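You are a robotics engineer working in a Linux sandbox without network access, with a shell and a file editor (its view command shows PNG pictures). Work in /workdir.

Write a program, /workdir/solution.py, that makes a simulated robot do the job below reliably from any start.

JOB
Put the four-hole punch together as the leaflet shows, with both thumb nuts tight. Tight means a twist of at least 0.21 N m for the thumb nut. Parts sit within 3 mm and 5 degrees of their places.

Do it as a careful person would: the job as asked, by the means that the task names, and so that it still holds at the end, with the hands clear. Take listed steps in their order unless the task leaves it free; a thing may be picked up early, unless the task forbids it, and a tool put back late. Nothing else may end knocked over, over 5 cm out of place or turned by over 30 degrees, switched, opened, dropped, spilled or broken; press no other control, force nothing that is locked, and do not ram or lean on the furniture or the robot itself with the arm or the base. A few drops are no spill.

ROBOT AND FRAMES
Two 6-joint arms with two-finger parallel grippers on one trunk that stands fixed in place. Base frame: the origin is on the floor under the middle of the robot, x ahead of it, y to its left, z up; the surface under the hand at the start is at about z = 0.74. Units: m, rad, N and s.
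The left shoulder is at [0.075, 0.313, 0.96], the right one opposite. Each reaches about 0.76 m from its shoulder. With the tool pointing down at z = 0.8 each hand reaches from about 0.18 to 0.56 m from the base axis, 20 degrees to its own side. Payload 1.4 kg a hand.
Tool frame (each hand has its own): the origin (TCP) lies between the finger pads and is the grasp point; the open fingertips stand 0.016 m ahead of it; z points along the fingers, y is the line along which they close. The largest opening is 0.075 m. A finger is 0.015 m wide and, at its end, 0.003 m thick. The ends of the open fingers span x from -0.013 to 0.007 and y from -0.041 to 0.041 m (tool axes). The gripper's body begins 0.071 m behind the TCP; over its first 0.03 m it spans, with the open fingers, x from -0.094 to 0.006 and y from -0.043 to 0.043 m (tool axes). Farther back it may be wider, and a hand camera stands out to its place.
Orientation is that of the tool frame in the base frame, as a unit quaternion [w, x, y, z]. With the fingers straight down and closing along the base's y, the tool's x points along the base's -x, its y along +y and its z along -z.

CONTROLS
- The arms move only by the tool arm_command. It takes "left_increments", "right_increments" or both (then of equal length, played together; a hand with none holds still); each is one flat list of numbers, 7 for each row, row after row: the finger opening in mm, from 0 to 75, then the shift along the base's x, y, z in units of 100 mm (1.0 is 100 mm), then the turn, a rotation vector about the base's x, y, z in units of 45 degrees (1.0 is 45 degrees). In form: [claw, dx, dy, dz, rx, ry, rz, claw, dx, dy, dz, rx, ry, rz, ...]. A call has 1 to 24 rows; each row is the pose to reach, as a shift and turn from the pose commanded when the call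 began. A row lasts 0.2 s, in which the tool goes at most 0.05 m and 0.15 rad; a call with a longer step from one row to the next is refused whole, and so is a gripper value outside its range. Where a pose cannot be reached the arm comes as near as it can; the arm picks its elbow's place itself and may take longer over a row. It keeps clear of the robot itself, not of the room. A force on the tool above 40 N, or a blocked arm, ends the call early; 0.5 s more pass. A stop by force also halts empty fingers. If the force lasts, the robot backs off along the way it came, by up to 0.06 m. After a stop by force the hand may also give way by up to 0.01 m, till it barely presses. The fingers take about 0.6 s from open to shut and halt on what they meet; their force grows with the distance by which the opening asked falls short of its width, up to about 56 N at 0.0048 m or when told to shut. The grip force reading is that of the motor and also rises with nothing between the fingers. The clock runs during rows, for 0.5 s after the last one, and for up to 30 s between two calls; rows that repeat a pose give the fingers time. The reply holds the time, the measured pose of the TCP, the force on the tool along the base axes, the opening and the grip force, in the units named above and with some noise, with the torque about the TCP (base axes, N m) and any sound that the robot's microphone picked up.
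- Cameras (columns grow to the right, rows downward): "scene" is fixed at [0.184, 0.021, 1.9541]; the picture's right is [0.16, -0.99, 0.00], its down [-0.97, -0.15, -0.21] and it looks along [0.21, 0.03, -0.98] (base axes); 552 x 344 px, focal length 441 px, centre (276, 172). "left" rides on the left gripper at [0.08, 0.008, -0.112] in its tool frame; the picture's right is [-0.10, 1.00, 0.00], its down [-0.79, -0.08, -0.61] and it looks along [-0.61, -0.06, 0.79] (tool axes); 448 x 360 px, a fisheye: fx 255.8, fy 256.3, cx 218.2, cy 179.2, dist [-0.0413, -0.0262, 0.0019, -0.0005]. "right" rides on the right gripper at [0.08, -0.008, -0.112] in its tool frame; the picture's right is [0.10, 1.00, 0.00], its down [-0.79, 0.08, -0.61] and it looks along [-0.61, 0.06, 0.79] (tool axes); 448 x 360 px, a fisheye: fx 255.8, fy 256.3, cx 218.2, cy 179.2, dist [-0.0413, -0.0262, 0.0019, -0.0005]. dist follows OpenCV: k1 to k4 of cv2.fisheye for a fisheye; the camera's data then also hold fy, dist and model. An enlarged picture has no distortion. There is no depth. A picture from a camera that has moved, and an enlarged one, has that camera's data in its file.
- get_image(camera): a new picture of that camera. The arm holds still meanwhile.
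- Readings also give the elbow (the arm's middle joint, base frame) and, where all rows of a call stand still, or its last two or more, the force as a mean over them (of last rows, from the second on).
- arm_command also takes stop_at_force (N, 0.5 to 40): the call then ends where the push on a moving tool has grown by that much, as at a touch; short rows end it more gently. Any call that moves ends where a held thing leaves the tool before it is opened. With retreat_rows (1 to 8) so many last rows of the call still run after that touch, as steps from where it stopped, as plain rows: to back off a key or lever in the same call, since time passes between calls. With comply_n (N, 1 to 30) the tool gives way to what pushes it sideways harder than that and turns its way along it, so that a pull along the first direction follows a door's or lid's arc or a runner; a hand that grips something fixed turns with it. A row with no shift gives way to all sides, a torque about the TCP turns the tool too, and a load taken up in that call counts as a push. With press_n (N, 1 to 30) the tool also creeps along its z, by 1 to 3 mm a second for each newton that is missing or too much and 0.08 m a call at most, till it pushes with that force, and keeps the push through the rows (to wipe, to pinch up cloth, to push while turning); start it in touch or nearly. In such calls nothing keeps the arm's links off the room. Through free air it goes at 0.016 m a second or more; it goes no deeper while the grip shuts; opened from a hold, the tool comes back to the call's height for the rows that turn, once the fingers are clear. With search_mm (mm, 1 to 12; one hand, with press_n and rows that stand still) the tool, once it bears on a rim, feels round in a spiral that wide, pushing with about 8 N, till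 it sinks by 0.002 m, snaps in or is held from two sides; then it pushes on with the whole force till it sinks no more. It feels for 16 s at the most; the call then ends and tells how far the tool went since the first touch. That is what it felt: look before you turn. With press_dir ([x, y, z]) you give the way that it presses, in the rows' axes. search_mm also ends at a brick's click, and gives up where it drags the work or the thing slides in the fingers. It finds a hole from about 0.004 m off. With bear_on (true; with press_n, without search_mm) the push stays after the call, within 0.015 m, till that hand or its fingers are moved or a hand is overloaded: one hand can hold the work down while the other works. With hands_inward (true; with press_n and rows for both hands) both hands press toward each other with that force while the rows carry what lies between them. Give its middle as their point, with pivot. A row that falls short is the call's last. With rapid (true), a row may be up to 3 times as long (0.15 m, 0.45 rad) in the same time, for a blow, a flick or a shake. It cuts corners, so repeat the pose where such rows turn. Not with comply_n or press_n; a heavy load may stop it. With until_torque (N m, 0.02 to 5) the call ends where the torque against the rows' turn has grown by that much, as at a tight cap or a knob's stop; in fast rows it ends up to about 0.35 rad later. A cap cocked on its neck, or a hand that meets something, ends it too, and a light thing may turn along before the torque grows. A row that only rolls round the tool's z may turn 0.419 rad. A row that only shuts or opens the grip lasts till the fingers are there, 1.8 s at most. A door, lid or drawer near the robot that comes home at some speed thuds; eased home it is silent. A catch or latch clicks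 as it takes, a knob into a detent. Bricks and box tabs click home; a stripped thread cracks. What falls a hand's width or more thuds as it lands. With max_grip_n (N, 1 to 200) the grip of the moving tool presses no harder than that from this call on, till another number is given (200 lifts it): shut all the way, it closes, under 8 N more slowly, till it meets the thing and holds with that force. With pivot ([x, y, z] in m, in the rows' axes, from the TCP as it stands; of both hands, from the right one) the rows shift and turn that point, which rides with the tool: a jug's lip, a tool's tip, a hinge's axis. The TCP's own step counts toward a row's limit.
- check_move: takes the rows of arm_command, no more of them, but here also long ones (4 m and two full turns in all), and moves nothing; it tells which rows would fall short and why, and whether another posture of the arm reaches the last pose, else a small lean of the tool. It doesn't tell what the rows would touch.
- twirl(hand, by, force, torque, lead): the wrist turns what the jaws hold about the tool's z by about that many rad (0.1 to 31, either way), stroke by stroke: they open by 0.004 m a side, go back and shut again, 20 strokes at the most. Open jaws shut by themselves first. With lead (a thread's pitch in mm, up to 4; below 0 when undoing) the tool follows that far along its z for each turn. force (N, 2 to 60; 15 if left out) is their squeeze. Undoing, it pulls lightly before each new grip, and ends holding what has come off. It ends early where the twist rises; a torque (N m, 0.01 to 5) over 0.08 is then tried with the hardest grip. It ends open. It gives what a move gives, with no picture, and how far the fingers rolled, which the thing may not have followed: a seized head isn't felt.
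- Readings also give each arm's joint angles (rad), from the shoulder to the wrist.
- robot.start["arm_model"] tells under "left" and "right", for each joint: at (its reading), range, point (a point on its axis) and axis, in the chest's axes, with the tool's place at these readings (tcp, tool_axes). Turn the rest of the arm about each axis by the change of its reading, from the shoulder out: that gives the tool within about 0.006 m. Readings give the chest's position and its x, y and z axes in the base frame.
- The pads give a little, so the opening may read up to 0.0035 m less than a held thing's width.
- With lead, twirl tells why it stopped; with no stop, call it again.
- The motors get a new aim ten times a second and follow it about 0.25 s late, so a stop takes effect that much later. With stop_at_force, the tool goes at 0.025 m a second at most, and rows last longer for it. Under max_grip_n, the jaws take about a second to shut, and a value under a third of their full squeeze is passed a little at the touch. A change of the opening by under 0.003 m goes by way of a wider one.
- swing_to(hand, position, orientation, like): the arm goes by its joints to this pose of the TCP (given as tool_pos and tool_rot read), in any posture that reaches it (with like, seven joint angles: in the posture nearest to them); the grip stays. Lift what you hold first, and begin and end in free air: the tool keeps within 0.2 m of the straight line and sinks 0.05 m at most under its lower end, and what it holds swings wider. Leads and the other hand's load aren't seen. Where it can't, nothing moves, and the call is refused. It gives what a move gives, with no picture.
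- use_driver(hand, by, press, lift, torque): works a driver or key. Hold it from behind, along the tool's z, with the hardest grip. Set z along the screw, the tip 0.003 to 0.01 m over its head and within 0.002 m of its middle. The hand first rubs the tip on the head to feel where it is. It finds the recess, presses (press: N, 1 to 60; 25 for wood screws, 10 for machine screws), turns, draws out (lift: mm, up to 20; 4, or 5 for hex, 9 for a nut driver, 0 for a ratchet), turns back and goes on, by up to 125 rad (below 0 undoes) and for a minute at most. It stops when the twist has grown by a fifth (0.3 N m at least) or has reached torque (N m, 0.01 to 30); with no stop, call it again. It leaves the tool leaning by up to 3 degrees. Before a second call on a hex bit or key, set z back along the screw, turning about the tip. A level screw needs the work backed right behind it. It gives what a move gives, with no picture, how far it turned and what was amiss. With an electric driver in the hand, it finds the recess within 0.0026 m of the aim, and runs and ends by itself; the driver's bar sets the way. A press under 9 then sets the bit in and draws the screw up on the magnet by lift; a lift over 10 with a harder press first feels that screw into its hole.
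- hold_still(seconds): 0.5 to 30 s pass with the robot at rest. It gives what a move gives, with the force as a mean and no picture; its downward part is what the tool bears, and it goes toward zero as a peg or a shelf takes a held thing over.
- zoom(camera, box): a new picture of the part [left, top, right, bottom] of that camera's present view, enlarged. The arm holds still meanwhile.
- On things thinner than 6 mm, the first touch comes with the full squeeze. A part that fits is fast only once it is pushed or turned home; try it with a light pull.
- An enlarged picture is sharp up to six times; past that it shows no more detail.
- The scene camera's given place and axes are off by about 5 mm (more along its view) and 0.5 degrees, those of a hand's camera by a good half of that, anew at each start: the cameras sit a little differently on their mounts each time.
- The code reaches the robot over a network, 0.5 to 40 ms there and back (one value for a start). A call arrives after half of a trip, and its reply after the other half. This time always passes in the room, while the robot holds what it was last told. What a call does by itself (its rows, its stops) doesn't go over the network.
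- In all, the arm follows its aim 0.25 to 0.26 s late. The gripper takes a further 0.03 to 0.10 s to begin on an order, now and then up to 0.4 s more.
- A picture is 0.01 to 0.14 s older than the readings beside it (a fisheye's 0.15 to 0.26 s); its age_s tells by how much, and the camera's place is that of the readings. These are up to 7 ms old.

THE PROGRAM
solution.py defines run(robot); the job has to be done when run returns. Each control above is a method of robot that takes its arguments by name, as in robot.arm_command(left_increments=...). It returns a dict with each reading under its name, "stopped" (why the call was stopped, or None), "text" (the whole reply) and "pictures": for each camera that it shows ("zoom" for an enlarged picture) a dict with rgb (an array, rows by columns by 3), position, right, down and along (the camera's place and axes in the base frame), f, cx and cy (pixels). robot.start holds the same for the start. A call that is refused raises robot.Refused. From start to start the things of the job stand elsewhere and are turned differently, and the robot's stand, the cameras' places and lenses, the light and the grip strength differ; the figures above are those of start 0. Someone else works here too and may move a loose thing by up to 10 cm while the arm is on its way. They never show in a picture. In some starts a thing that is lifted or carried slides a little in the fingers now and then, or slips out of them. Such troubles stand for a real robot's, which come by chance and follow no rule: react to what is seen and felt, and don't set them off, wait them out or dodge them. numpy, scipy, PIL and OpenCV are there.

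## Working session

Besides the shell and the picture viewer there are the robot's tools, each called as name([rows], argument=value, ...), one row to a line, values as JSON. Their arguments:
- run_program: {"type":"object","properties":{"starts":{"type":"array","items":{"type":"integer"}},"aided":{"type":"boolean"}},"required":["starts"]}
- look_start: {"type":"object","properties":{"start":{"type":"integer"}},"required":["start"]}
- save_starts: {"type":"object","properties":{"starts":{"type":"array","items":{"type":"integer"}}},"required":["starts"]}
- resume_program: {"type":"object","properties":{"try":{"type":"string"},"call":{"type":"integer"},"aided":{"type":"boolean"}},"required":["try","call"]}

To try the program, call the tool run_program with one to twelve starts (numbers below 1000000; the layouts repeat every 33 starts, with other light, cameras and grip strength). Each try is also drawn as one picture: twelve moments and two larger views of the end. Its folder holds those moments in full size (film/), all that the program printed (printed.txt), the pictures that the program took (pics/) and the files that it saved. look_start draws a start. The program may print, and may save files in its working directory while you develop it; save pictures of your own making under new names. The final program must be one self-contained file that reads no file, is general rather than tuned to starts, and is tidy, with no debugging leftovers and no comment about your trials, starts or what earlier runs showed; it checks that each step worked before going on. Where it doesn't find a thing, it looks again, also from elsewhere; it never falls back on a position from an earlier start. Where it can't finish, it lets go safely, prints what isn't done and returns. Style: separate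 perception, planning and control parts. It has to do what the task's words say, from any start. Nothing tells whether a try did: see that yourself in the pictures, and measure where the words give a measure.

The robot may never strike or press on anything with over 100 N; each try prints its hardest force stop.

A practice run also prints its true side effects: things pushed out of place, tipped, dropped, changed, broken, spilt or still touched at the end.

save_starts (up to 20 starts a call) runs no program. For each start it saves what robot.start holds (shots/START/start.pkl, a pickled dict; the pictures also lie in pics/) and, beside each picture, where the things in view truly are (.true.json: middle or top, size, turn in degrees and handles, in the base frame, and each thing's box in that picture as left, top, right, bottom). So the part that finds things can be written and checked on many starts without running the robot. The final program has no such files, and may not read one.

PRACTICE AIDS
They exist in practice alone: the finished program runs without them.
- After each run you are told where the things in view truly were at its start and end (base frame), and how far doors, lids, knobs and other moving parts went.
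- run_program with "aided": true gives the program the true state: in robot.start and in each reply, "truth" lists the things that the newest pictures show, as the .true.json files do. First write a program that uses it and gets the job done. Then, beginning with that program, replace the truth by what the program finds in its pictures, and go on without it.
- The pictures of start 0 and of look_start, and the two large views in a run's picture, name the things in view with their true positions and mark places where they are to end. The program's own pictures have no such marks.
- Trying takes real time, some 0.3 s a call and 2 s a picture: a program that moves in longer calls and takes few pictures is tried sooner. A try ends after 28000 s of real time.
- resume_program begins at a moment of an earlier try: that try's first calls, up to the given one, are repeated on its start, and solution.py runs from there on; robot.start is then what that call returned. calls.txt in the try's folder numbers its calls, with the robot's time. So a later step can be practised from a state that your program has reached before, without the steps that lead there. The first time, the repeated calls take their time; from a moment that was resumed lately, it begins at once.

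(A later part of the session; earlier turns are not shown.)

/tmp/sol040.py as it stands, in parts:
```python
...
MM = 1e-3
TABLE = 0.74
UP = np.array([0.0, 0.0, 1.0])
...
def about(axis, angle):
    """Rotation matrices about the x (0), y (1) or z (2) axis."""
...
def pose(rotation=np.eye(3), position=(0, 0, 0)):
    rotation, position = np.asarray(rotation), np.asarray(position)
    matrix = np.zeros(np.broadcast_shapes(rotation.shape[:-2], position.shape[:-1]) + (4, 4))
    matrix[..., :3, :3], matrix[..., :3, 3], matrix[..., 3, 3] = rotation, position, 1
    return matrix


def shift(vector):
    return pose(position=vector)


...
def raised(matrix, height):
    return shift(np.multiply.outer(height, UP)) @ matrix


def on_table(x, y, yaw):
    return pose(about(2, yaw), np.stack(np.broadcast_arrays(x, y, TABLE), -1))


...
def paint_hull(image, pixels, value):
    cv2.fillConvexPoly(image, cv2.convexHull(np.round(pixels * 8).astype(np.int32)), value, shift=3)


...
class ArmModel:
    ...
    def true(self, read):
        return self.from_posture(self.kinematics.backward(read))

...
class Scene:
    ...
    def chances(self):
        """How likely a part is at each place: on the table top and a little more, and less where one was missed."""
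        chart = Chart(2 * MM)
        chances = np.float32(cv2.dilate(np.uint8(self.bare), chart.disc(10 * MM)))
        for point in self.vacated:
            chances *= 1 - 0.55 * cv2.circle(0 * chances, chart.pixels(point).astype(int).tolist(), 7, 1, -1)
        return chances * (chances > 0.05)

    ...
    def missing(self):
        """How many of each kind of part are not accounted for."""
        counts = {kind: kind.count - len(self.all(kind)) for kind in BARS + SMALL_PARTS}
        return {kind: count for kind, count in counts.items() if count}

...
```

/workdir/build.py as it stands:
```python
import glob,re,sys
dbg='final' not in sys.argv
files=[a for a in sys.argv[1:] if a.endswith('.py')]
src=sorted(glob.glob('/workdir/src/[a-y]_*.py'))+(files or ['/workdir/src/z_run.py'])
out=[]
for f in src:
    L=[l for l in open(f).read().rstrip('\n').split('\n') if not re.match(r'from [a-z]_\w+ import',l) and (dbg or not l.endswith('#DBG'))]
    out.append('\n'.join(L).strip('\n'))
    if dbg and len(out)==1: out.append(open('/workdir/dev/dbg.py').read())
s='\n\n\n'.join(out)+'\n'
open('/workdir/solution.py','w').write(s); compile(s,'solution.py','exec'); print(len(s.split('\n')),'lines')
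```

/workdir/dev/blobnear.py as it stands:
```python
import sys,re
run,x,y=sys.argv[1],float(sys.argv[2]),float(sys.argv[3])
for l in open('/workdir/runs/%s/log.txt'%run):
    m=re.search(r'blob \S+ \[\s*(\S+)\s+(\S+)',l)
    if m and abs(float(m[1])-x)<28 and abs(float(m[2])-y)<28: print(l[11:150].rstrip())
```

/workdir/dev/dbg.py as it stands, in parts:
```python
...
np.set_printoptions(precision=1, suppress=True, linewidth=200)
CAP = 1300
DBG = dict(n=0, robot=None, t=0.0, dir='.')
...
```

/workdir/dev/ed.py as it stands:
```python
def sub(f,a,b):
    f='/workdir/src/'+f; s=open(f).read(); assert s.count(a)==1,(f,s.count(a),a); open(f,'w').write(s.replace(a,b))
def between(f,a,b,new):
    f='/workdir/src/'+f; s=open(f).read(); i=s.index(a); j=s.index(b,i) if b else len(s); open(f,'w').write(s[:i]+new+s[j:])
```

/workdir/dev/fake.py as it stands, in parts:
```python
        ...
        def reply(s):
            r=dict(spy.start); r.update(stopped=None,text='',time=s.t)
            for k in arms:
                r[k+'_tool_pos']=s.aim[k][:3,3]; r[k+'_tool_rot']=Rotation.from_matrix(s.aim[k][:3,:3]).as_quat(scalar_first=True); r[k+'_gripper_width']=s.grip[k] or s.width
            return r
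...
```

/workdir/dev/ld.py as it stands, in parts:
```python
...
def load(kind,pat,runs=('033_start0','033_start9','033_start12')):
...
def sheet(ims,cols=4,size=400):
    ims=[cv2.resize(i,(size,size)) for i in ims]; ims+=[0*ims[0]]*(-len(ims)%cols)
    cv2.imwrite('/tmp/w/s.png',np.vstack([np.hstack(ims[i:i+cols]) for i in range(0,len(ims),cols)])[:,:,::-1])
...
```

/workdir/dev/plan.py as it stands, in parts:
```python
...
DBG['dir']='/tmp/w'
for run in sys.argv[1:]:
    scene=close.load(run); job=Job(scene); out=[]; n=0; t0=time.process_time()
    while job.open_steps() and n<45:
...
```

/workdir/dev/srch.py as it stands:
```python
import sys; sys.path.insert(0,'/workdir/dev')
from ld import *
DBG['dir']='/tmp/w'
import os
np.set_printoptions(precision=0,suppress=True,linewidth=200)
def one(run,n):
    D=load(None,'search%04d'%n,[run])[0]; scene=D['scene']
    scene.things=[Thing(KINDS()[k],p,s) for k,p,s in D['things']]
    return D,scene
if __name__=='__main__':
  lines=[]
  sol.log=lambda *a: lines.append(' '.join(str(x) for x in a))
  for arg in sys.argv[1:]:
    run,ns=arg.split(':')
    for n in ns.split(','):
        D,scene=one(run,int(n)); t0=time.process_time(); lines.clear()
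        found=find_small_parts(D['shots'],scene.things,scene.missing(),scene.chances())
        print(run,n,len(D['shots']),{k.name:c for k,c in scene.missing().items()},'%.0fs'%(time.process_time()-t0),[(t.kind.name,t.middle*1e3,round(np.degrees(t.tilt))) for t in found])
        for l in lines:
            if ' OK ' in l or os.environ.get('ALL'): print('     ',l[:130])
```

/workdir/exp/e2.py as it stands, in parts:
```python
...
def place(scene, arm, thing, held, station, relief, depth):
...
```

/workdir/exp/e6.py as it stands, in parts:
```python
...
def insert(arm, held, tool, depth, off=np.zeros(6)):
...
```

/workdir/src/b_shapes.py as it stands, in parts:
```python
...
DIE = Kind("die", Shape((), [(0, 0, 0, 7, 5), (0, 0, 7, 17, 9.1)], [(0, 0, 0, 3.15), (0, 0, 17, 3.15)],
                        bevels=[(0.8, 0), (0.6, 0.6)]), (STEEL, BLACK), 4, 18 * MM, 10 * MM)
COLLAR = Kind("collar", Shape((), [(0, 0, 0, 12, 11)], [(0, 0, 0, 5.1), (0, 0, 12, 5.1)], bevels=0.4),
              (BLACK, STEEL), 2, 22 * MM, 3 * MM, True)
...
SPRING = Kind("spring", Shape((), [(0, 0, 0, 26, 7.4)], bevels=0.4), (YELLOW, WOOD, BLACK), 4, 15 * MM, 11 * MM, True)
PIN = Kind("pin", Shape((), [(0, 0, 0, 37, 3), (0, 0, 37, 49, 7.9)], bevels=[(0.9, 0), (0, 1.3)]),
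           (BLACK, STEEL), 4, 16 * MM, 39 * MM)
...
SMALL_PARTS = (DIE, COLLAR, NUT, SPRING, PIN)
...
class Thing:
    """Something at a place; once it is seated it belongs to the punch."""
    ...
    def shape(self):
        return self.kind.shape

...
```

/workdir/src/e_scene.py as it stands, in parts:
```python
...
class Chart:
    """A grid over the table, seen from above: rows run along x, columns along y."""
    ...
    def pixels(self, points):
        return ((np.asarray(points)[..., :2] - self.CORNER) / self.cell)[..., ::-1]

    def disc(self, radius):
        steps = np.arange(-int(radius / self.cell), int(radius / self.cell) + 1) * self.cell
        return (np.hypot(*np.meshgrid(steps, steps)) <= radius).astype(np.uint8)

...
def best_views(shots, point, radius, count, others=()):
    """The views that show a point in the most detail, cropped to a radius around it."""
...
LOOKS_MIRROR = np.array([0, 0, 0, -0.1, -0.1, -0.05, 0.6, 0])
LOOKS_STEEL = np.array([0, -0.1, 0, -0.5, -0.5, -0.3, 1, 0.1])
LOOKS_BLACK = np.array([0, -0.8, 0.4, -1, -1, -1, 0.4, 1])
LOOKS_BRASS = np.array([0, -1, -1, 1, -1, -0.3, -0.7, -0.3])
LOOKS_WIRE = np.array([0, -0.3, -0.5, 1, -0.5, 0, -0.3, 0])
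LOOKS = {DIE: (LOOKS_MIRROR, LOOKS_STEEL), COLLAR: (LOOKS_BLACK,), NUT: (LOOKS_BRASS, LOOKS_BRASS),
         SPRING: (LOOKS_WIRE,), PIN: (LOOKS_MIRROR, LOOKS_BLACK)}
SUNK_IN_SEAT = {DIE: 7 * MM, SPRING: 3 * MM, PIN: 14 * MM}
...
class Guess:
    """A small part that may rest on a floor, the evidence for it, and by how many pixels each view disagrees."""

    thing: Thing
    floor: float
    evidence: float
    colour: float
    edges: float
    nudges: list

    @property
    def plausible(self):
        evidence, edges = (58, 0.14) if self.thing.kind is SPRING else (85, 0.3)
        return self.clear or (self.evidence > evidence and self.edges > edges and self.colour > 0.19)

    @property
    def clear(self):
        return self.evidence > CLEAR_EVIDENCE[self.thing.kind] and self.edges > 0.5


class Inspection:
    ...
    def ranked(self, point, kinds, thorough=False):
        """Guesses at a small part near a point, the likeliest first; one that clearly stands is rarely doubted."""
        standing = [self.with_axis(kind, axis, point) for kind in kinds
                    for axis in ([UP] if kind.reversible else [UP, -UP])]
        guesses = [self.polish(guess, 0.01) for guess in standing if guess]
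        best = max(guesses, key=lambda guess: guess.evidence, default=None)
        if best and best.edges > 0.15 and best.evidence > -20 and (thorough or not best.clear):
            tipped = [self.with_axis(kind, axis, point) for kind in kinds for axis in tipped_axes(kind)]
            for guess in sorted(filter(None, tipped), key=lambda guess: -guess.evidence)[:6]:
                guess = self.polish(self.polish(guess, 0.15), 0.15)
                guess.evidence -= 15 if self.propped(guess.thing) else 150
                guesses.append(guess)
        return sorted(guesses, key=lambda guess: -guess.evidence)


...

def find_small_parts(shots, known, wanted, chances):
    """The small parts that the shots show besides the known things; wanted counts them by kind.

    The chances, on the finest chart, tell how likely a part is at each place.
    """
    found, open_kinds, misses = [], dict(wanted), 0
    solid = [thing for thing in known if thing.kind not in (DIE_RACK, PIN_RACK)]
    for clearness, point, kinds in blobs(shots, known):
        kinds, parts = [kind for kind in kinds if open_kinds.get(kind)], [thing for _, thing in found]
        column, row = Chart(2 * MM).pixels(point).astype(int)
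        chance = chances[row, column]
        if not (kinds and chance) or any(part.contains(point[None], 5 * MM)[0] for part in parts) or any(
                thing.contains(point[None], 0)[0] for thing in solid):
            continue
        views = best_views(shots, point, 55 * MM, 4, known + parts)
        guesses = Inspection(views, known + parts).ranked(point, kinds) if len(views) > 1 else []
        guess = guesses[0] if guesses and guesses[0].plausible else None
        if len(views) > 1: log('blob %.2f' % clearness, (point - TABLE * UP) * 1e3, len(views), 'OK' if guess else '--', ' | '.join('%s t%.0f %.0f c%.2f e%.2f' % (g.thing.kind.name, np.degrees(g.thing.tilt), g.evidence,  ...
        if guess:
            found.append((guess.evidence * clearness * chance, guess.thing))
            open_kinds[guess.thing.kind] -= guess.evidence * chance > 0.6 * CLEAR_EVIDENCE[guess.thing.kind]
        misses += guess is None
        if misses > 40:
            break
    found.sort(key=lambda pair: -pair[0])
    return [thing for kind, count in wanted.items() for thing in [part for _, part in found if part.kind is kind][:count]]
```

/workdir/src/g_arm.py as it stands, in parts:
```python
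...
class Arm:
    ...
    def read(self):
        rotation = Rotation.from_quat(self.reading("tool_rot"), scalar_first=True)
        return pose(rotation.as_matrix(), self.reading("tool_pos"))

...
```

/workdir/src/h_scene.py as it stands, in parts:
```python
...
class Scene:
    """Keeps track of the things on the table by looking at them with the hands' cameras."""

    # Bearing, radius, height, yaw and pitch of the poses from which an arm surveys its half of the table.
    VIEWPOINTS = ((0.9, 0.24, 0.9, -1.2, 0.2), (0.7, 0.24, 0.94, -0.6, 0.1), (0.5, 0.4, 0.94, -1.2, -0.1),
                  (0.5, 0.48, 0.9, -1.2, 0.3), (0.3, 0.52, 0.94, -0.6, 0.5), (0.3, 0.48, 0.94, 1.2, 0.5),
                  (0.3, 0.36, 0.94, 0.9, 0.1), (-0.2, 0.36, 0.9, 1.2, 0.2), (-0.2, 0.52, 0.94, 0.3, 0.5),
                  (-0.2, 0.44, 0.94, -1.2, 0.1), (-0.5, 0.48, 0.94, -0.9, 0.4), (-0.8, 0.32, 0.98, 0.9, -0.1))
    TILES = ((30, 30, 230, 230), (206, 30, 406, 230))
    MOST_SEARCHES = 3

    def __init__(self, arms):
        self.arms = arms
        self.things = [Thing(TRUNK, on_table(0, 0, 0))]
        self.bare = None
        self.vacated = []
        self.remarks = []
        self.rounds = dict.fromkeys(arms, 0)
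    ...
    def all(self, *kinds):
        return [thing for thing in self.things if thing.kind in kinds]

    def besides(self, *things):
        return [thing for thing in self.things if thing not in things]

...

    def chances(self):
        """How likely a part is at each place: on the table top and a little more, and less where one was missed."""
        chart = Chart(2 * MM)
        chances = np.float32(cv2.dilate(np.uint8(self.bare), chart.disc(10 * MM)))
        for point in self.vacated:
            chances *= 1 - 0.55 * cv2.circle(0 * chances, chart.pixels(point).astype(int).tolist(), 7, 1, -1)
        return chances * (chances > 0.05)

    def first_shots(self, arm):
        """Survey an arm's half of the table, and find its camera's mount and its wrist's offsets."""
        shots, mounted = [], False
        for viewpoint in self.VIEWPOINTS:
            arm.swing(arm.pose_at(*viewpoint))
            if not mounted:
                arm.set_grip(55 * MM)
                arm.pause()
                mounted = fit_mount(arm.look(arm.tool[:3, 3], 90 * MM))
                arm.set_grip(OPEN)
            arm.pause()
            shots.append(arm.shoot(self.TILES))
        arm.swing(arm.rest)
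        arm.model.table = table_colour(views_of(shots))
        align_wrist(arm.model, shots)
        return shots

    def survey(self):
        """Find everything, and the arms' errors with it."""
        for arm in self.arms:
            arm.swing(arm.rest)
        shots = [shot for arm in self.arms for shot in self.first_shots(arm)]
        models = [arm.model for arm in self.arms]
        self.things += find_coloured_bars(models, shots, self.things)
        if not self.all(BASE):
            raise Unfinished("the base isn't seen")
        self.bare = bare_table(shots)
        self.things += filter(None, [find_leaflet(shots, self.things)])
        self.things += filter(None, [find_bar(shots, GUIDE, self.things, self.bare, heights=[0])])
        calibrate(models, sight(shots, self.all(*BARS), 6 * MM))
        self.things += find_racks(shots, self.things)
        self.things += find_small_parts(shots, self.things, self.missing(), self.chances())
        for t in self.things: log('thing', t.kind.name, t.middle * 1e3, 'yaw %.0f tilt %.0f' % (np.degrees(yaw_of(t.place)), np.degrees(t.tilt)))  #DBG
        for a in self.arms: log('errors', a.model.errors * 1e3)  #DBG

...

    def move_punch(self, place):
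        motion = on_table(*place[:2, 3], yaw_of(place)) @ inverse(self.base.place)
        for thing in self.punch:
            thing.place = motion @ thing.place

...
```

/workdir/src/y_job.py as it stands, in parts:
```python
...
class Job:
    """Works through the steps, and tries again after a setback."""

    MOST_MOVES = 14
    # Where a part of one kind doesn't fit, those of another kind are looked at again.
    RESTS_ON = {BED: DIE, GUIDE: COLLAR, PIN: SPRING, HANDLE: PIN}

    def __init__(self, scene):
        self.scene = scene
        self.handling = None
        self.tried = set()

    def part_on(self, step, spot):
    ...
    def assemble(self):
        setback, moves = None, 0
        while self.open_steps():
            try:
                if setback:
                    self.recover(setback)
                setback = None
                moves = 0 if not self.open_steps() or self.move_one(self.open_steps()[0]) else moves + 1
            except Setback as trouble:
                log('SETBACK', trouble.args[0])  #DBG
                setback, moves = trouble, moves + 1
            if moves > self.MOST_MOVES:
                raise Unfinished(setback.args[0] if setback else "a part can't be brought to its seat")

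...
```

```bash
cd /workdir && python3 dev/blobnear.py 042_start27 343 -279; echo; python3 dev/blobnear.py 041_start17 474 -327; python3 dev/blobnear.py 041_start50 474 -327; echo; grep " 108 blob" runs/042_start28/log.txt | grep -e "-- pin" | head -5 | cut -c11-140; echo; python3 dev/blobnear.py 041_start16 185 100;  python3 dev/blobnear.py 030_start16 185 100; echo; grep " 108 blob" runs/041_start19/log.txt | grep -e " die" | head -8 | cut -c11-140; echo; python3 dev/blobnear.py 042_start26 184 204;  python3 dev/blobnear.py 042_start26 245 535; echo; echo "rejected with high evidence:"; grep -H " blob .* -- " runs/04[12]_start*/log.txt | grep " 108 blob" | sed 's/runs.//; s/.log.txt: *[0-9]* *[0-9]* *108//' | awk '{for(i=1;i<=NF;i++) if($i ~ /^t[0-9]+$/){ if($(i+1)>80) print; break}}' | cut -d'|' -f1
```

```text
 108 blob 0.56 [ 343. -281.   50.] 4 -- pin t0 191 c0.17 e0.57 | pin t26 49 c0.17 e0.39 | pin t27 38 c0.14 e0.39
 932 blob 0.56 [ 343. -281.   50.] 4 OK pin t0 223 c0.17 e0.60 | pin t180 -236 c-0.59 e0.27

 108 blob 0.54 [ 475. -329.   50.] 4 -- pin t0 149 c0.15 e0.55 | pin t24 59 c0.21 e0.39 | pin t22 54 c0.16 e0.40
 108 blob 0.56 [ 478. -329.   50.] 4 -- pin t0 166 c0.17 e0.53 | pin t23 65 c0.21 e0.40 | pin t24 50 c0.22 e0.35

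  108 blob 0.62 [ 469. -554.   50.] 4 -- pin t0 73 c0.02 e0.51 | pin t26 33 c0.05 e0.45 | pin t26 30 c0.04 e0.45
  108 blob 0.60 [ 505. -320.   12.] 4 -- pin t0 -98 c0.03 e0.11
  108 blob 0.41 [427. -65.  12.] 4 -- pin t0 -108 c0.02 e0.13
  108 blob 0.40 [427.  -2.  12.] 4 -- pin t0 -59 c0.08 e0.14
  108 blob 0.36 [ 598. -758.    6.] 4 -- pin t0 -186 c-0.13 e0.06 | pin t180 -201 c-0.23 e0.11 | collar t0 -269 c-0.46 e0.19

 235 blob 0.41 [181.  79.  61.] 3 -- collar t0 18 c0.33 e0.15
 235 blob 0.41 [190.  97.  31.] 3 OK collar t0 647 c1.00 e0.53
 753 blob 0.42 [181.  82.  61.] 3 -- collar t0 54 c0.47 e0.15
 753 blob 0.42 [184. 103.  23.] 3 OK collar t0 772 c1.00 e0.59
 865 blob 0.43 [181.  79.  61.] 3 -- collar t0 -26 c0.29 e0.15
 865 blob 0.41 [184. 103.  23.] 3 OK collar t0 762 c1.00 e0.59
 977 blob 0.42 [181.  76.  61.] 3 -- collar t0 -123 c0.15 e0.13
 977 blob 0.42 [181.  79.  61.] 3 -- collar t0 -23 c0.31 e0.14
 977 blob 0.40 [184. 103.  23.] 3 OK collar t0 770 c1.00 e0.59
1089 blob 0.41 [181.  79.  61.] 3 -- collar t0 20 c0.36 e0.15
1145 blob 0.41 [181.  79.  61.] 3 -- collar t0 14 c0.35 e0.14
1201 blob 0.41 [181.  76.  61.] 3 -- collar t0 -153 c0.10 e0.14
1201 blob 0.41 [181.  79.  61.] 3 -- collar t0 -37 c0.30 e0.15
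1257 blob 0.42 [181.  82.  61.] 3 -- collar t0 147 c0.60 e0.17

  108 blob 0.85 [598. 352.   6.] 4 OK collar t0 646 c0.86 e0.59 | pin t180 184 c0.62 e0.27 | die t180 56 c0.07 e0.38
  108 blob 0.83 [601. 151.   6.] 4 OK collar t0 663 c0.76 e0.70 | die t180 170 c0.07 e0.53 | pin t180 169 c0.62 e0.30
  108 blob 0.78 [ 616. -326.   43.] 4 OK pin t0 333 c0.44 e0.60 | die t0 -98 c-0.04 e0.24 | die t180 -107 c-0.07 e0.23
  108 blob 0.74 [328.  37.  17.] 4 OK die t0 378 c0.63 e0.59 | die t180 268 c0.45 e0.50
  108 blob 0.72 [ 622. -257.   43.] 4 OK pin t0 320 c0.48 e0.56 | die t0 -126 c-0.10 e0.19 | die t180 -133 c-0.07 e0.21
  108 blob 0.67 [496. 430.  23.] 4 OK die t16 193 c0.47 e0.46 | die t0 192 c0.43 e0.45 | die t6 188 c0.43 e0.47
  108 blob 0.67 [547.  46.  43.] 4 OK pin t0 290 c0.39 e0.59 | die t0 -61 c-0.05 e0.27 | die t180 -97 c-0.07 e0.24
  108 blob 0.66 [730. 349.  12.] 4 OK die t0 234 c0.34 e0.54 | die t180 184 c0.21 e0.50

 207 blob 0.51 [184. 205.  12.] 4 OK die t0 263 c0.32 e0.57 | die t180 194 c0.26 e0.48
 207 blob 0.44 [187. 184.  61.] 2 -- die t0 -62 c-0.01 e0.20 | die t180 -86 c-0.02 e0.19
 363 blob 0.48 [175. 199.   6.] 2 OK die t0 257 c0.43 e0.44 | die t180 162 c0.37 e0.38 | die t6 131 c0.44 e0.49
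 363 blob 0.38 [184. 196.  31.] 2 -- die t0 86 c0.00 e0.49 | die t180 30 c0.00 e0.40
 573 blob 0.46 [181. 205.   6.] 2 OK die t0 288 c0.36 e0.69 | die t180 250 c0.34 e0.58
 573 blob 0.46 [184. 199.  23.] 2 -- die t147 68 c0.00 e0.58 | die t20 55 c0.00 e0.64 | die t18 52 c0.00 e0.69
 573 blob 0.46 [184. 202.  23.] 2 -- die t20 47 c0.00 e0.68 | die t24 47 c-0.00 e0.65 | die t24 43 c0.00 e0.76
 573 blob 0.46 [187. 199.  23.] 2 -- die t19 58 c0.00 e0.65 | die t18 52 c0.00 e0.70 | die t24 46 c-0.00 e0.65
 573 blob 0.46 [187. 202.  23.] 2 -- die t18 59 c0.00 e0.65 | die t18 52 c0.00 e0.70 | die t24 45 c-0.00 e0.64
 278 blob 0.47 [247. 535.  17.] 4 OK die t0 232 c0.24 e0.57 | die t180 168 c0.19 e0.46

rejected with high evidence:
041_start16 blob 0.47 [856.  16.  23.] 4 -- die t0 87 c0.37 e0.24 
041_start16 blob 0.45 [ 856. -599.   23.] 4 -- die t0 122 c0.49 e0.24 
041_start17 blob 0.54 [ 475. -329.   50.] 4 -- pin t0 149 c0.15 e0.55 
041_start19 blob 0.57 [439. 355.  17.] 4 -- die t0 129 c0.48 e0.27 
041_start2 blob 0.36 [187. 181.  61.] 4 -- die t0 177 c0.74 e0.09 
041_start50 blob 0.56 [ 478. -329.   50.] 4 -- pin t0 166 c0.17 e0.53 
041_start50 blob 0.45 [376. -89.  17.] 4 -- pin t84 111 c0.35 e0.30 
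042_start24 blob 0.62 [ 484. -395.   50.] 4 -- pin t0 97 c0.16 e0.43 
042_start26 blob 0.41 [856. 550.  23.] 4 -- die t0 92 c0.43 e0.28 
042_start26 blob 0.39 [148.  -8.   6.] 4 -- die t0 137 c0.49 e0.15 
042_start26 blob 0.39 [ 766. -101.    6.] 4 -- die t0 103 c0.54 e0.12 
042_start26 blob 0.38 [ 856. -554.   23.] 4 -- die t0 106 c0.47 e0.27 
042_start27 blob 0.56 [ 343. -281.   50.] 4 -- pin t0 191 c0.17 e0.57 
042_start27 blob 0.40 [442. 103.   6.] 4 -- pin t82 83 c0.30 e0.31 
042_start30 blob 0.40 [358. 181.  12.] 4 -- die t0 107 c0.01 e0.58 
042_start30 blob 0.32 [595. 196.  17.] 4 -- die t0 81 c0.01 e0.52 
```

```bash
cd /workdir && sed -n '/def materials/,/def silhouette/p' src/c_vision.py | head -50; cat > /tmp/v1.py <<'EOF'
import sys; sys.path.insert(0,'/workdir/dev')
from srch import *
PAL=np.uint8([(255,0,255),(220,220,200),(0,0,255),(255,255,0),(255,0,0),(160,90,20),(0,255,255),(0,0,0)])
ims=[]
for run,n,p in (('042_start27',142,(343,-281,30)),('042_start24',142,(499,-470,12)),('042_start28',34,(469,-554,30))):
    D,scene=one(run,n)
    if len(D['shots'])<24 and p[1]<0:
        for n in (26,28,32,33,41,44,47,52,55):
            D,scene=one(run,n)
            if len(best_views(D['shots'],np.array(p)*MM+TABLE*UP,40*MM,4,scene.things))>2: break
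    V=best_views(D['shots'],np.array(p)*MM+TABLE*UP,40*MM,4,scene.things)
    for v in V: ims+= [v.rgb,PAL[v.materials]]
sheet(ims,8,170)
EOF
OMP_NUM_THREADS=1 python3 /tmp/v1.py
```

```text
    def materials(self):
        """The material at each pixel, judged by its colour against the table's."""
        tone = np.log((cv2.GaussianBlur(self.rgb, (0, 0), 0.8).astype(np.float32) + 6) / np.float32(self.table + 6))
        tone = cv2.transform(tone, np.float32([[1, 0, -1], [1, -1, 0], [1 / 3, 1 / 3, 1 / 3]]))
        samples = tone[::6, ::6].reshape(-1, 3)
        bare = (np.abs(samples) < [0.15, 0.1, 0.6]).all(1)
        if bare.mean() > 0.2:
            tone -= np.median(samples[bare], 0)
        warm, red, light = cv2.split(tone)
        materials = np.full(warm.shape, BARE, np.uint8)
        materials[(warm < -0.1) | (light > 0.45)] = STEEL
        materials[(light < -0.8) & (warm < 0.12)] = BLACK
        materials[(warm < -0.38) & (red < -0.15) & (light < -0.25)] = BLUE
        materials[(warm > 0.25) & (red > 0.11)] = WOOD
        materials[(warm > 0.22) & (red < 0.33 * warm)] = YELLOW
        materials[(red > 0.45) & (red > 0.7 * warm)] = RED
        materials[self.masked] = HIDDEN
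        return materials

    def unexplained(self, things):
        """The materials, with those that known things account for hidden; the guide bar's top covers the bed."""
        materials = self.materials.copy()
        tops = [thing.bounds[1::2] for thing in things if thing.kind is GUIDE and thing.seated]
        for thing in things:
            if thing.kind.materials == (WOOD,) or not self.takes_in(thing):
                continue
            margin = min(2.5 * MM / self.pixel_size(thing.middle), 10) + 1
            covered = self.silhouette(thing.pieces, margin)
            if thing.kind is BED and tops:
                covered &= ~ndimage.minimum_filter(self.silhouette(tops), 2 * int(margin) + 1)
            own = np.isin(np.arange(8), thing.kind.materials + (BARE,))
            materials[covered] = np.where(own, HIDDEN, np.arange(8))[materials[covered]]
        return materials

    @cached_property
    def smooth(self):
        return cv2.GaussianBlur(np.sqrt(self.rgb.astype(np.float32) / 255), (0, 0), 0.8)

    @cached_property
    def _gradient(self):
        """The strength of the edge at each pixel, and twice its direction as a unit vector."""
        gx = cv2.Sobel(self.smooth, cv2.CV_32F, 1, 0, scale=1 / 8)
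        gy = cv2.Sobel(self.smooth, cv2.CV_32F, 0, 1, scale=1 / 8)
        add = np.ones((1, 3), np.float32)
        cosine, sine = cv2.transform(gx * gx - gy * gy, add), cv2.transform(2 * gx * gy, add)
        square = cv2.magnitude(cosine, sine) + 1e-12
        return np.sqrt(square), cosine / square, sine / square

    @cached_property
    def faint(self):
```

View /tmp/w/s.png

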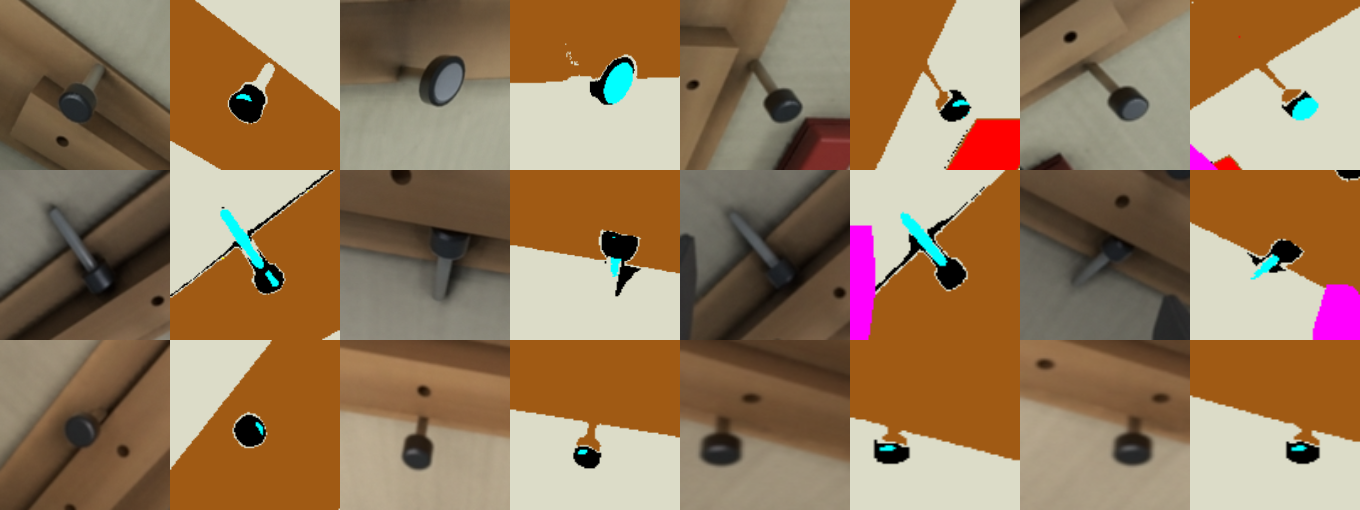

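```bash
cd /workdir && cat > /tmp/e5.py <<'EOF'
import sys; sys.path.insert(0,'/workdir/dev')
from ed import *
sub('e_scene.py','''LOOKS_BRASS = np''','''LOOKS_GLOSSY = np.array([0, -0.8, 0.4, -1, -1, -0.25, 0.55, 1])
LOOKS_BRASS = np''')
sub('e_scene.py','PIN: (LOOKS_MIRROR, LOOKS_BLACK)','PIN: (LOOKS_MIRROR, LOOKS_GLOSSY)')
sub('e_scene.py','''        evidence, edges = (58, 0.14) if self.thing.kind is SPRING else (85, 0.3)
        return self.clear or (self.evidence > evidence and self.edges > edges and self.colour > 0.19)
''','''        evidence, edges = (58, 0.14) if self.thing.kind is SPRING else (85, 0.3)
        colour = 0.1 if self.thing.kind is PIN and self.edges > 0.42 else 0.19
        return self.clear or (self.evidence > evidence and self.edges > edges and self.colour > colour)
''')
sub('e_scene.py','''best.evidence > -20 and (thorough or not best.clear):''','''best.evidence > least and (thorough or not best.clear):''')
sub('e_scene.py','''        if best and best.edges > 0.15''','''        least = -75 if best and best.thing.kind is PIN else -20
        if best and best.edges > 0.15''')
EOF
python3 /tmp/e5.py && python3 build.py && (OMP_NUM_THREADS=1 python3 dev/srch.py 042_start24:142,151,153,155,157 042_start27:142 > /tmp/p1.txt & cat > /tmp/s2.py <<'EOF'
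import sys; sys.path.insert(0,'/workdir/dev')
from srch import *
lines=[]
sol.log=lambda *a: lines.append(' '.join(str(x) for x in a))
for run,n in (('042_start28',33),('042_start26',36)):
    D,scene=one(run,n); scene.things=[t for t in scene.things if t.seated or not t.kind.small]; lines.clear(); t0=time.process_time()
    found=find_small_parts(D['shots'],scene.things,scene.missing(),scene.chances())
    print(run,len(D['shots']),time.process_time()-t0,[(t.kind.name,t.middle*1e3,round(np.degrees(t.tilt))) for t in found])
    for l in lines:
        if ' OK ' in l: print('    ',l[:120])
EOF
OMP_NUM_THREADS=1 python3 /tmp/s2.py > /tmp/p2.txt; wait); cat /tmp/p1.txt /tmp/p2.txt
```

```text
3425 lines
042_start24 142 24 {'pin': 1} 32s [('pin', array([ 499., -474.,  750.]), 72)]
      blob 0.47 [ 499. -461.   17.] 4 OK pin t72 218 c0.62 e0.38 | pin t74 213 c0.61 e0.37 | pin t72 212 c0.60 e0.39
042_start24 151 24 {'pin': 1} 3s [('pin', array([ 497., -476.,  750.]), 74)]
      blob 0.59 [ 499. -461.   17.] 4 OK pin t74 214 c0.57 e0.38 | pin t72 211 c0.53 e0.40 | pin t81 186 c0.50 e0.37
042_start24 153 24 {'pin': 1} 4s [('pin', array([ 498., -476.,  750.]), 73)]
      blob 0.55 [ 496. -458.   23.] 4 OK pin t73 279 c0.61 e0.43 | pin t72 278 c0.62 e0.43 | pin t80 251 c0.58 e0.41
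042_start24 155 24 {'pin': 1} 3s [('pin', array([ 498., -475.,  750.]), 74)]
      blob 0.58 [ 499. -461.   17.] 4 OK pin t74 227 c0.65 e0.38 | pin t75 223 c0.62 e0.38 | pin t76 219 c0.62 e0.38
042_start24 157 24 {'pin': 1} 3s [('pin', array([ 497., -476.,  750.]), 74)]
      blob 0.63 [ 499. -461.   17.] 4 OK pin t74 188 c0.54 e0.36 | pin t73 183 c0.52 e0.36 | pin t81 176 c0.50 e0.35
042_start27 142 24 {'pin': 1} 1s [('pin', array([ 343., -279.,  770.]), 0)]
      blob 0.56 [ 343. -281.   50.] 4 OK pin t0 278 c0.30 e0.60 | pin t180 -114 c-0.22 e0.27
042_start28 24 14.654757096 [('die', array([811., 215., 749.]), 0), ('collar', array([ 374., -156.,  749.]), 0), ('collar', array([539., 227., 751.]), 0), ('thumb nut', array([ 321., -285.,  746.]), 0), ('thumb nut', array([ 288., -527.,  747.]), 0), ('spring', array([319., 214., 753.]), 0), ('spring', array([641., 308., 752.]), 0), ('spring', array([369.,  23., 755.]), 0), ('spring', array([679., 284., 753.]), 0), ('pin', array([ 395., -345.,  765.]), 0), ('pin', array([ 724., -510.,  765.]), 0), ('pin', array([ 467., -554.,  770.]), 0), ('pin', array([ 572., -573.,  770.]), 0)]
     blob 0.86 [535. 226.  17.] 4 OK collar t0 243 c0.35 e0.50 | pin t78 211 c0.63 e0.28 | pin t68 210 c0.61 e0.28
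     blob 0.81 [ 289. -524.   12.] 4 OK thumb nut t0 979 c0.82 e0.72 | thumb nut t180 812 c0.84 e0.54 | spring t0 328 c0.93 e
     blob 0.79 [ 319. -287.   12.] 4 OK thumb nut t0 1080 c0.94 e0.73 | thumb nut t180 930 c0.93 e0.56 | spring t0 405 c0.92 
     blob 0.76 [ 376. -158.    6.] 4 OK collar t0 619 c0.71 e0.70 | die t180 229 c0.15 e0.57 | die t0 216 c0.19 e0.60
     blob 0.74 [ 469. -557.   50.] 4 OK pin t0 190 c0.21 e0.58 | pin t26 148 c0.29 e0.49 | pin t24 138 c0.24 e0.50
     blob 0.72 [811. 217.  17.] 4 OK die t0 195 c0.33 e0.49 | die t180 118 c0.16 e0.45 | die t42 57 c0.34 e0.48
     blob 0.70 [643. 310.   6.] 4 OK spring t0 328 c0.71 e0.56
     blob 0.70 [319. 214.   6.] 4 OK spring t0 379 c0.82 e0.68
     blob 0.68 [ 724. -512.   43.] 4 OK pin t0 253 c0.28 e0.55 | pin t180 -176 c-0.42 e0.34 | collar t0 -426 c-0.73 e0.24
     blob 0.67 [367.  25.  17.] 4 OK spring t0 327 c0.74 e0.66
     blob 0.67 [679. 286.   6.] 4 OK spring t0 293 c0.64 e0.59
     blob 0.64 [ 397. -347.   43.] 4 OK pin t0 370 c0.48 e0.62 | pin t180 -94 c-0.30 e0.35 | collar t0 -290 c-0.52 e0.31
     blob 0.58 [ 574. -575.   50.] 4 OK pin t0 233 c0.25 e0.57 | pin t180 -59 c-0.19 e0.35 | collar t0 -477 c-0.77 e0.22
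042_start26 24 16.665131749 [('collar', array([545., 439., 746.]), 0), ('collar', array([231.,  43., 747.]), 0), ('thumb nut', array([ 530., -216.,  747.]), 0), ('thumb nut', array([ 562., -155.,  747.]), 0), ('spring', array([206., 369., 755.]), 0), ('spring', array([539., 351., 754.]), 0), ('spring', array([442., 543., 753.]), 0), ('spring', array([292., 117., 754.]), 0), ('pin', array([ 654., -164.,  764.]), 0), ('pin', array([ 432., -453.,  766.]), 0), ('pin', array([476., -66., 767.]), 0), ('pin', array([ 433., -317.,  770.]), 0)]
     blob 0.87 [547. 439.   6.] 4 OK collar t0 764 c0.89 e0.70 | die t180 184 c0.07 e0.52 | pin t180 173 c0.64 e0.32
     blob 0.85 [229.  43.   6.] 4 OK collar t0 720 c0.84 e0.70 | pin t180 180 c0.63 e0.33 | die t180 170 c0.07 e0.50
     blob 0.84 [541. 349.   6.] 4 OK spring t0 284 c0.66 e0.50 | spring t86 217 c0.54 e0.37 | spring t98 143 c0.55 e0.37
     blob 0.79 [ 526. -218.   12.] 4 OK thumb nut t0 970 c0.89 e0.67 | thumb nut t180 813 c0.89 e0.51 | spring t0 337 c0.86 e
     blob 0.76 [ 562. -155.   12.] 4 OK thumb nut t0 993 c0.92 e0.69 | thumb nut t180 801 c0.86 e0.51 | spring t0 349 c0.88 e
     blob 0.75 [208. 367.  12.] 4 OK spring t0 329 c0.71 e0.54
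     blob 0.71 [442. 541.  12.] 4 OK spring t0 308 c0.65 e0.66
     blob 0.71 [ 655. -164.   43.] 4 OK pin t0 382 c0.55 e0.56 | die t0 -125 c-0.09 e0.20 | die t180 -133 c-0.07 e0.22
     blob 0.70 [478. -68.  43.] 4 OK pin t0 304 c0.42 e0.58 | die t0 -114 c-0.08 e0.18 | die t180 -118 c-0.05 e0.19
     blob 0.69 [ 430. -455.   43.] 4 OK pin t0 345 c0.51 e0.64 | die t0 45 c-0.01 e0.43 | die t180 42 c-0.00 e0.40
     blob 0.67 [ 433. -317.   50.] 4 OK pin t0 189 c0.30 e0.51 | pin t22 132 c0.34 e0.45 | pin t22 124 c0.33 e0.44
     blob 0.57 [292. 118.   6.] 4 OK spring t0 228 c0.51 e0.58 | spring t10 56 c0.48 e0.51 | spring t11 43 c0.45 e0.49
```

```bash
cd /workdir && python3 dev/blobnear.py 041_start19 439 355; grep "thing die" runs/041_start19/log.txt | cut -c16-; python3 - <<'EOF'
import json,glob
for f in glob.glob('/workdir/shots/19/pics/*.true.json'):
    D=json.load(open(f)); D=D if isinstance(D,list) else D.get('things',D)
    for t in D:
        if 'die' in t['name']: print(f[-20:],t)
EOF
ls runs/041_start19/dbg/*.pkl | head; grep -c . runs/041_start19/log.txt; grep "SETBACK\|found" runs/041_start19/log.txt runs/041_start16/log.txt | cut -c1-130 | head -20
```

```text
 108 blob 0.57 [439. 355.  17.] 4 -- die t0 129 c0.48 e0.27 | die t180 15 c0.40 e0.22 | die t16 -30 c0.49 e0.25
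 108 blob 0.34 [424. 328.  43.] 4 -- die t0 -70 c-0.01 e0.11 | die t180 -154 c-0.02 e0.12
 thing die rack [488.2 419.8 751. ] yaw -0 tilt 0
 thing die [330.2  37.  751.2] yaw 0 tilt 0
 thing die [724.6 353.4 747.4] yaw -0 tilt 0
 thing die [498.9 428.  754.3] yaw 1 tilt 16
/000_scene.true.json {'name': 'punch die', 'centre': [0.723, 0.35, 0.748], 'size': [0.018, 0.017, 0.017], 'yaw': 168.0, 'tilt': 0, 'foot_top_z': [0.74, 0.757], 'box': [164, 229, 171, 237]}
/000_scene.true.json {'name': 'punch die', 'centre': [0.438, 0.348, 0.748], 'size': [0.018, 0.017, 0.017], 'yaw': 69.0, 'tilt': 0, 'foot_top_z': [0.74, 0.757], 'box': [262, 249, 269, 257]}
/000_scene.true.json {'name': 'punch die', 'centre': [0.328, 0.032, 0.748], 'size': [0.018, 0.017, 0.017], 'yaw': 86.0, 'tilt': 0, 'foot_top_z': [0.74, 0.757], 'box': [324, 180, 330, 186]}
/000_scene.true.json {'name': 'punch die', 'centre': [0.494, 0.425, 0.754], 'size': [0.018, 0.017, 0.017], 'yaw': 170.0, 'tilt': 0, 'foot_top_z': [0.746, 0.763], 'box': [233, 265, 240, 274]}
/000_right.true.json {'name': 'punch die', 'centre': [0.723, 0.35, 0.748], 'size': [0.018, 0.017, 0.017], 'yaw': 168.0, 'tilt': 0, 'foot_top_z': [0.74, 0.757], 'box': [380, 249, 388, 259]}
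/000_right.true.json {'name': 'punch die', 'centre': [0.438, 0.348, 0.748], 'size': [0.018, 0.017, 0.017], 'yaw': 69.0, 'tilt': 0, 'foot_top_z': [0.74, 0.757], 'box': [430, 164, 437, 174]}
/000_right.true.json {'name': 'punch die', 'centre': [0.328, 0.032, 0.748], 'size': [0.018, 0.017, 0.017], 'yaw': 86.0, 'tilt': 0, 'foot_top_z': [0.74, 0.757], 'box': [316, 82, 332, 98]}
/000_right.true.json {'name': 'punch die', 'centre': [0.494, 0.425, 0.754], 'size': [0.018, 0.017, 0.017], 'yaw': 170.0, 'tilt': 0, 'foot_top_z': [0.746, 0.763], 'box': [438, 186, 445, 196]}
s/000_left.true.json {'name': 'punch die', 'centre': [0.723, 0.35, 0.748], 'size': [0.018, 0.017, 0.017], 'yaw': 168.0, 'tilt': 0, 'foot_top_z': [0.74, 0.757]}
s/000_left.true.json {'name': 'punch die', 'centre': [0.438, 0.348, 0.748], 'size': [0.018, 0.017, 0.017], 'yaw': 69.0, 'tilt': 0, 'foot_top_z': [0.74, 0.757], 'box': [323, 119, 337, 133]}
s/000_left.true.json {'name': 'punch die', 'centre': [0.328, 0.032, 0.748], 'size': [0.018, 0.017, 0.017], 'yaw': 86.0, 'tilt': 0, 'foot_top_z': [0.74, 0.757], 'box': [95, 71, 111, 86]}
s/000_left.true.json {'name': 'punch die', 'centre': [0.494, 0.425, 0.754], 'size': [0.018, 0.017, 0.017], 'yaw': 170.0, 'tilt': 0, 'foot_top_z': [0.746, 0.763], 'box': [360, 150, 372, 163]}
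runs/041_start19/dbg/ck_survey.pkl
385
runs/041_start19/log.txt:  316   30  231 SETBACK the thumb nut lies differently
runs/041_start19/log.txt:  788   33  442 SETBACK the right arm was stopped: stopped in row 10 (right hand): the held thing left th
runs/041_start19/log.txt:  799   35  450 SETBACK the thumb nut lies differently
runs/041_start16/log.txt:  241   31  184 SETBACK no collar is within reach
runs/041_start16/log.txt:  280   45  235 found collar [183.9 102.  750.8] tilt 0 truth [185. 100. 746.] tilt 0 yaw 155.0 err [-1.1
```

```bash
cd /workdir && cat > /tmp/e6.py <<'EOF'
import sys; sys.path.insert(0,'/workdir/dev')
from ed import *
sub('e_scene.py','''LOOKS_BLACK = np.array([0, -0.8, 0.4, -1, -1, -1, 0.4, 1])
LOOKS_GLOSSY = np.array([0, -0.8, 0.4, -1, -1, -0.25, 0.55, 1])
''','''LOOKS_BLACK = np.array([0, -0.8, 0.4, -1, -1, -0.25, 0.5, 1])
''')
sub('e_scene.py','LOOKS_GLOSSY','LOOKS_BLACK')
sub('e_scene.py','''    @property
    def plausible(self):''','''    @property
    def possible(self):
        return self.plausible or (self.evidence > 50 and self.edges > 0.2 and self.colour > 0.1)

    @property
    def plausible(self):''')
sub('e_scene.py','def find_small_parts(shots, known, wanted, chances):','def find_small_parts(shots, known, wanted, chances, lenient=False):')
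sub('e_scene.py','''tell how likely a part is at each place.
''','''tell how likely a part is at each place.  A lenient look takes faint signs too.
''')
sub('e_scene.py','guess = guesses[0] if guesses and guesses[0].plausible else None','guess = guesses[0] if guesses and (guesses[0].possible if lenient else guesses[0].plausible) else None')
between('h_scene.py','    def chances(self):','    def first_shots','''    def chances(self):
        """How likely a part is at each place on the table within reach: less by the base, and where one was missed."""
        chart = Chart(2 * MM)
        reach, base = np.zeros((2,) + chart.shape, np.float32)
        for arm in self.arms:
            cv2.circle(reach, chart.pixels(arm.kinematics.shoulder).astype(int).tolist(), int(0.76 / chart.cell), 1, -1)
        paint_hull(base, chart.pixels(self.base.bounds), 1)
        chances = reach * cv2.dilate(np.uint8(self.bare), chart.disc(10 * MM))
        chances *= 1 - 0.5 * cv2.dilate(base, chart.disc(14 * MM))
        for point in self.vacated:
            chances *= 1 - 0.55 * cv2.circle(0 * chances, chart.pixels(point).astype(int).tolist(), 7, 1, -1)
        return chances * (chances > 0.04)

''')
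sub('h_scene.py','''            self.things += find_small_parts(shots, self.things, self.missing(), self.chances())
            for t in self.besides(*before)''','''            lenient = self.searches_in_vain > 1 and len(shots) > len(self.VIEWPOINTS)
            self.things += find_small_parts(shots, self.things, self.missing(), self.chances(), lenient)
            if lenient and kind.small and kind in self.missing():
                self.reconsider(shots, kind)
            for t in self.besides(*before)''')
sub('h_scene.py','''    def move_punch(self''','''    def reconsider(self, shots, kind):
        """Look for a small part among the loose ones that were taken for other kinds."""
        doubted = [thing for thing in self.all(*SMALL_PARTS) if thing.kind is not kind and not thing.seated]
        for part in find_small_parts(shots, self.besides(*doubted), {kind: 1}, self.chances()):
            mistaken = [thing for thing in doubted if np.linalg.norm(thing.bulk - part.bulk) < 15 * MM]
            self.things = self.besides(*mistaken) + [part]

    def move_punch(self''')
sub('h_scene.py','MOST_SEARCHES = 3','MOST_SEARCHES = 4')
sub('y_job.py','''    MOST_MOVES = 14
''','''    MOST_MOVES, MOST_SECONDS = 24, 4200
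''')
sub('y_job.py','''            if moves > self.MOST_MOVES:
''','''            if moves > (self.MOST_MOVES if self.scene.time < self.MOST_SECONDS else 3):
''')
sub('h_scene.py','''    @property
    def base(self):''','''    @property
    def time(self):
        return max(arm.reply["time"] for arm in self.arms)

    @property
    def base(self):''')
EOF
python3 /tmp/e6.py && sed -i 's/^CAP = 1300/CAP = 1600/' dev/dbg.py && grep -n "CAP" dev/dbg.py && python3 build.py && cat > /tmp/s3.py <<'EOF'
import sys; sys.path.insert(0,'/workdir/dev')
from srch import *
lines=[]
sol.log=lambda *a: lines.append(' '.join(str(x) for x in a))
for run,n in (('042_start28',33),('042_start26',16),('042_start26',21)):
    D,scene=one(run,n); scene.things=[t for t in scene.things if t.seated or not t.kind.small]; lines.clear(); t0=time.process_time()
    found=find_small_parts(D['shots'],scene.things,scene.missing(),scene.chances())
    print(run,len(D['shots']),time.process_time()-t0,len(found))
    for l in lines:
        if ' OK ' in l and 'OK spr' not in l and 'OK thu' not in l: print('    ',l[:120])
EOF
OMP_NUM_THREADS=1 python3 /tmp/s3.py & cat > /tmp/pl2.py <<'EOF'
import re
s=open('/workdir/dev/plan.py').read()
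s=s.replace("job=Job(scene);","job=Job(scene); scene.things+=EXTRA.get(run,[]);").replace("for run in sys","""def lying(x,y,z,yaw,tilt): return pose(about(2,yaw)@about(1,np.radians(tilt)),[x*MM,y*MM,z*MM])@shift(-PIN.shape.middle)
EXTRA={'041_start16':[Thing(COLLAR,on_table(.185,.1,0))],'042_start26':[Thing(DIE,on_table(.183,.203,0)),Thing(DIE,on_table(.245,.535,0))],'041_start19':[Thing(DIE,on_table(.438,.348,0))],
'042_start28':[Thing(PIN,raised(on_table(.467,-.554,0),.005))],'042_start27':[Thing(PIN,raised(on_table(.343,-.279,0),.005))]}
for run in sys""")
exec(s)
EOF
OMP_NUM_THREADS=1 python3 /tmp/pl2.py 041_start16 042_start26 041_start19 042_start28; wait
```

```text
4:CAP = 1600
31:            if DBG['calls'] == CAP: raise Unfinished('call cap')
3447 lines
041_start16 7s dieR1 dieR4/p30 dieL7/p38 (dieL16) dieR1 (papR7) papR1 colL5/e0.64,0.78 colR9/p30 guiR1 thuR1/235° thuR14/90° sprR1 sprR1 sprR2 sprR5/p30 pinR1 pinR1 pinR1 pinR9/p45 hanR2
042_start26 4s dieL1 dieL1 dieL1 dieL5/p30 papL1 colL2 colL4/p23 guiR2 thuR1/235° (thuR7) thuL1/240° sprL1 sprL1 sprL1 sprL2 pinR1 pinR2 pinL3/p23 pinR6/p38 hanR2
041_start19 5s dieL1 dieL2 dieL3/p23 RAKEdieL-14p45 y-0.71 [24.  8.  1.] dieL9/p45 papL3 colL5/p30 colL8/p38 guiR5/p30 thuR1/235° RAKEthuR-5p55 y0.77 [ 3. -5.  8.] (thuR10) thuL2/235° sprL2 sprL2 sprL3/p23 sprL5/p30 pinR3/p23 pinR4/p23 pinL4/p30 pinR5/p30 hanR6/p38
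042_start28 7s dieR2 dieL3/p23 dieL6/p30 (dieL11) dieR1 (papL7) papR1 colR2 colL5 guiR6/p23 thuR1/235° (thuR16) thuL11/205° sprR1 sprL3/p23 sprL6/p30 sprL9/p45 pinR1 pinR2 pinR4/p30 pinR12/p53 hanR3
042_start28 24 7.935753709999999 13
     blob 0.86 [535. 226.  17.] 4 OK collar t3 358 c0.51 e0.53 | collar t0 343 c0.52 e0.50 | collar t15 312 c0.54 e0.43
     blob 0.76 [ 376. -158.    6.] 4 OK collar t0 624 c0.72 e0.70 | die t180 229 c0.15 e0.57 | die t0 216 c0.19 e0.60
     blob 0.74 [ 469. -557.   50.] 4 OK pin t0 189 c0.21 e0.58 | pin t26 147 c0.29 e0.49 | pin t24 137 c0.24 e0.50
     blob 0.72 [811. 217.  17.] 4 OK die t0 195 c0.33 e0.49 | die t180 118 c0.16 e0.45 | die t42 57 c0.34 e0.48
     blob 0.68 [ 724. -512.   43.] 4 OK pin t0 253 c0.28 e0.55 | pin t180 -176 c-0.42 e0.34
     blob 0.64 [ 397. -347.   43.] 4 OK pin t0 368 c0.48 e0.62 | pin t180 -94 c-0.30 e0.35
     blob 0.58 [ 574. -575.   50.] 4 OK pin t0 233 c0.25 e0.57 | pin t180 -59 c-0.19 e0.35
042_start26 12 26.949545003 12
     blob 0.91 [544. 442.   6.] 4 OK collar t0 749 c0.84 e0.69 | die t180 193 c0.07 e0.53 | pin t180 190 c0.61 e0.33
     blob 0.80 [232.  40.   6.] 4 OK collar t0 788 c0.85 e0.71 | pin t180 229 c0.61 e0.33 | die t180 168 c0.07 e0.51
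     blob 0.67 [478. -71.  43.] 2 OK pin t0 149 c0.29 e0.41 | pin t46 86 c0.66 e0.55 | pin t46 62 c0.59 e0.53
     blob 0.53 [ 436. -323.   50.] 2 OK pin t30 150 c0.19 e0.54 | pin t0 137 c0.17 e0.46 | pin t29 128 c0.15 e0.52
     blob 0.51 [184. 205.  12.] 4 OK die t0 263 c0.32 e0.57 | die t180 194 c0.26 e0.48
     blob 0.47 [442. -56.  50.] 2 OK pin t0 114 c0.35 e0.30 | pin t31 114 c0.31 e0.36 | pin t180 70 c0.31 e0.26
042_start26 12 3.358882780000002 9
     blob 0.87 [544. 442.   6.] 4 OK collar t0 787 c0.86 e0.69 | die t180 188 c0.07 e0.53 | pin t180 178 c0.64 e0.29
     blob 0.75 [232.  43.   6.] 3 OK collar t0 815 c0.92 e0.70 | pin t180 231 c0.67 e0.41 | pin t0 178 c0.42 e0.41
     blob 0.65 [ 658. -167.   43.] 2 OK pin t0 249 c0.26 e0.53 | die t180 -92 c-0.05 e0.22 | die t0 -106 c-0.08 e0.22
     blob 0.54 [478. -68.  43.] 2 OK pin t0 229 c0.35 e0.50 | pin t43 101 c0.54 e0.50 | pin t26 89 c0.49 e0.49
     blob 0.47 [247. 535.  17.] 4 OK die t0 232 c0.24 e0.57 | die t180 168 c0.19 e0.46
```

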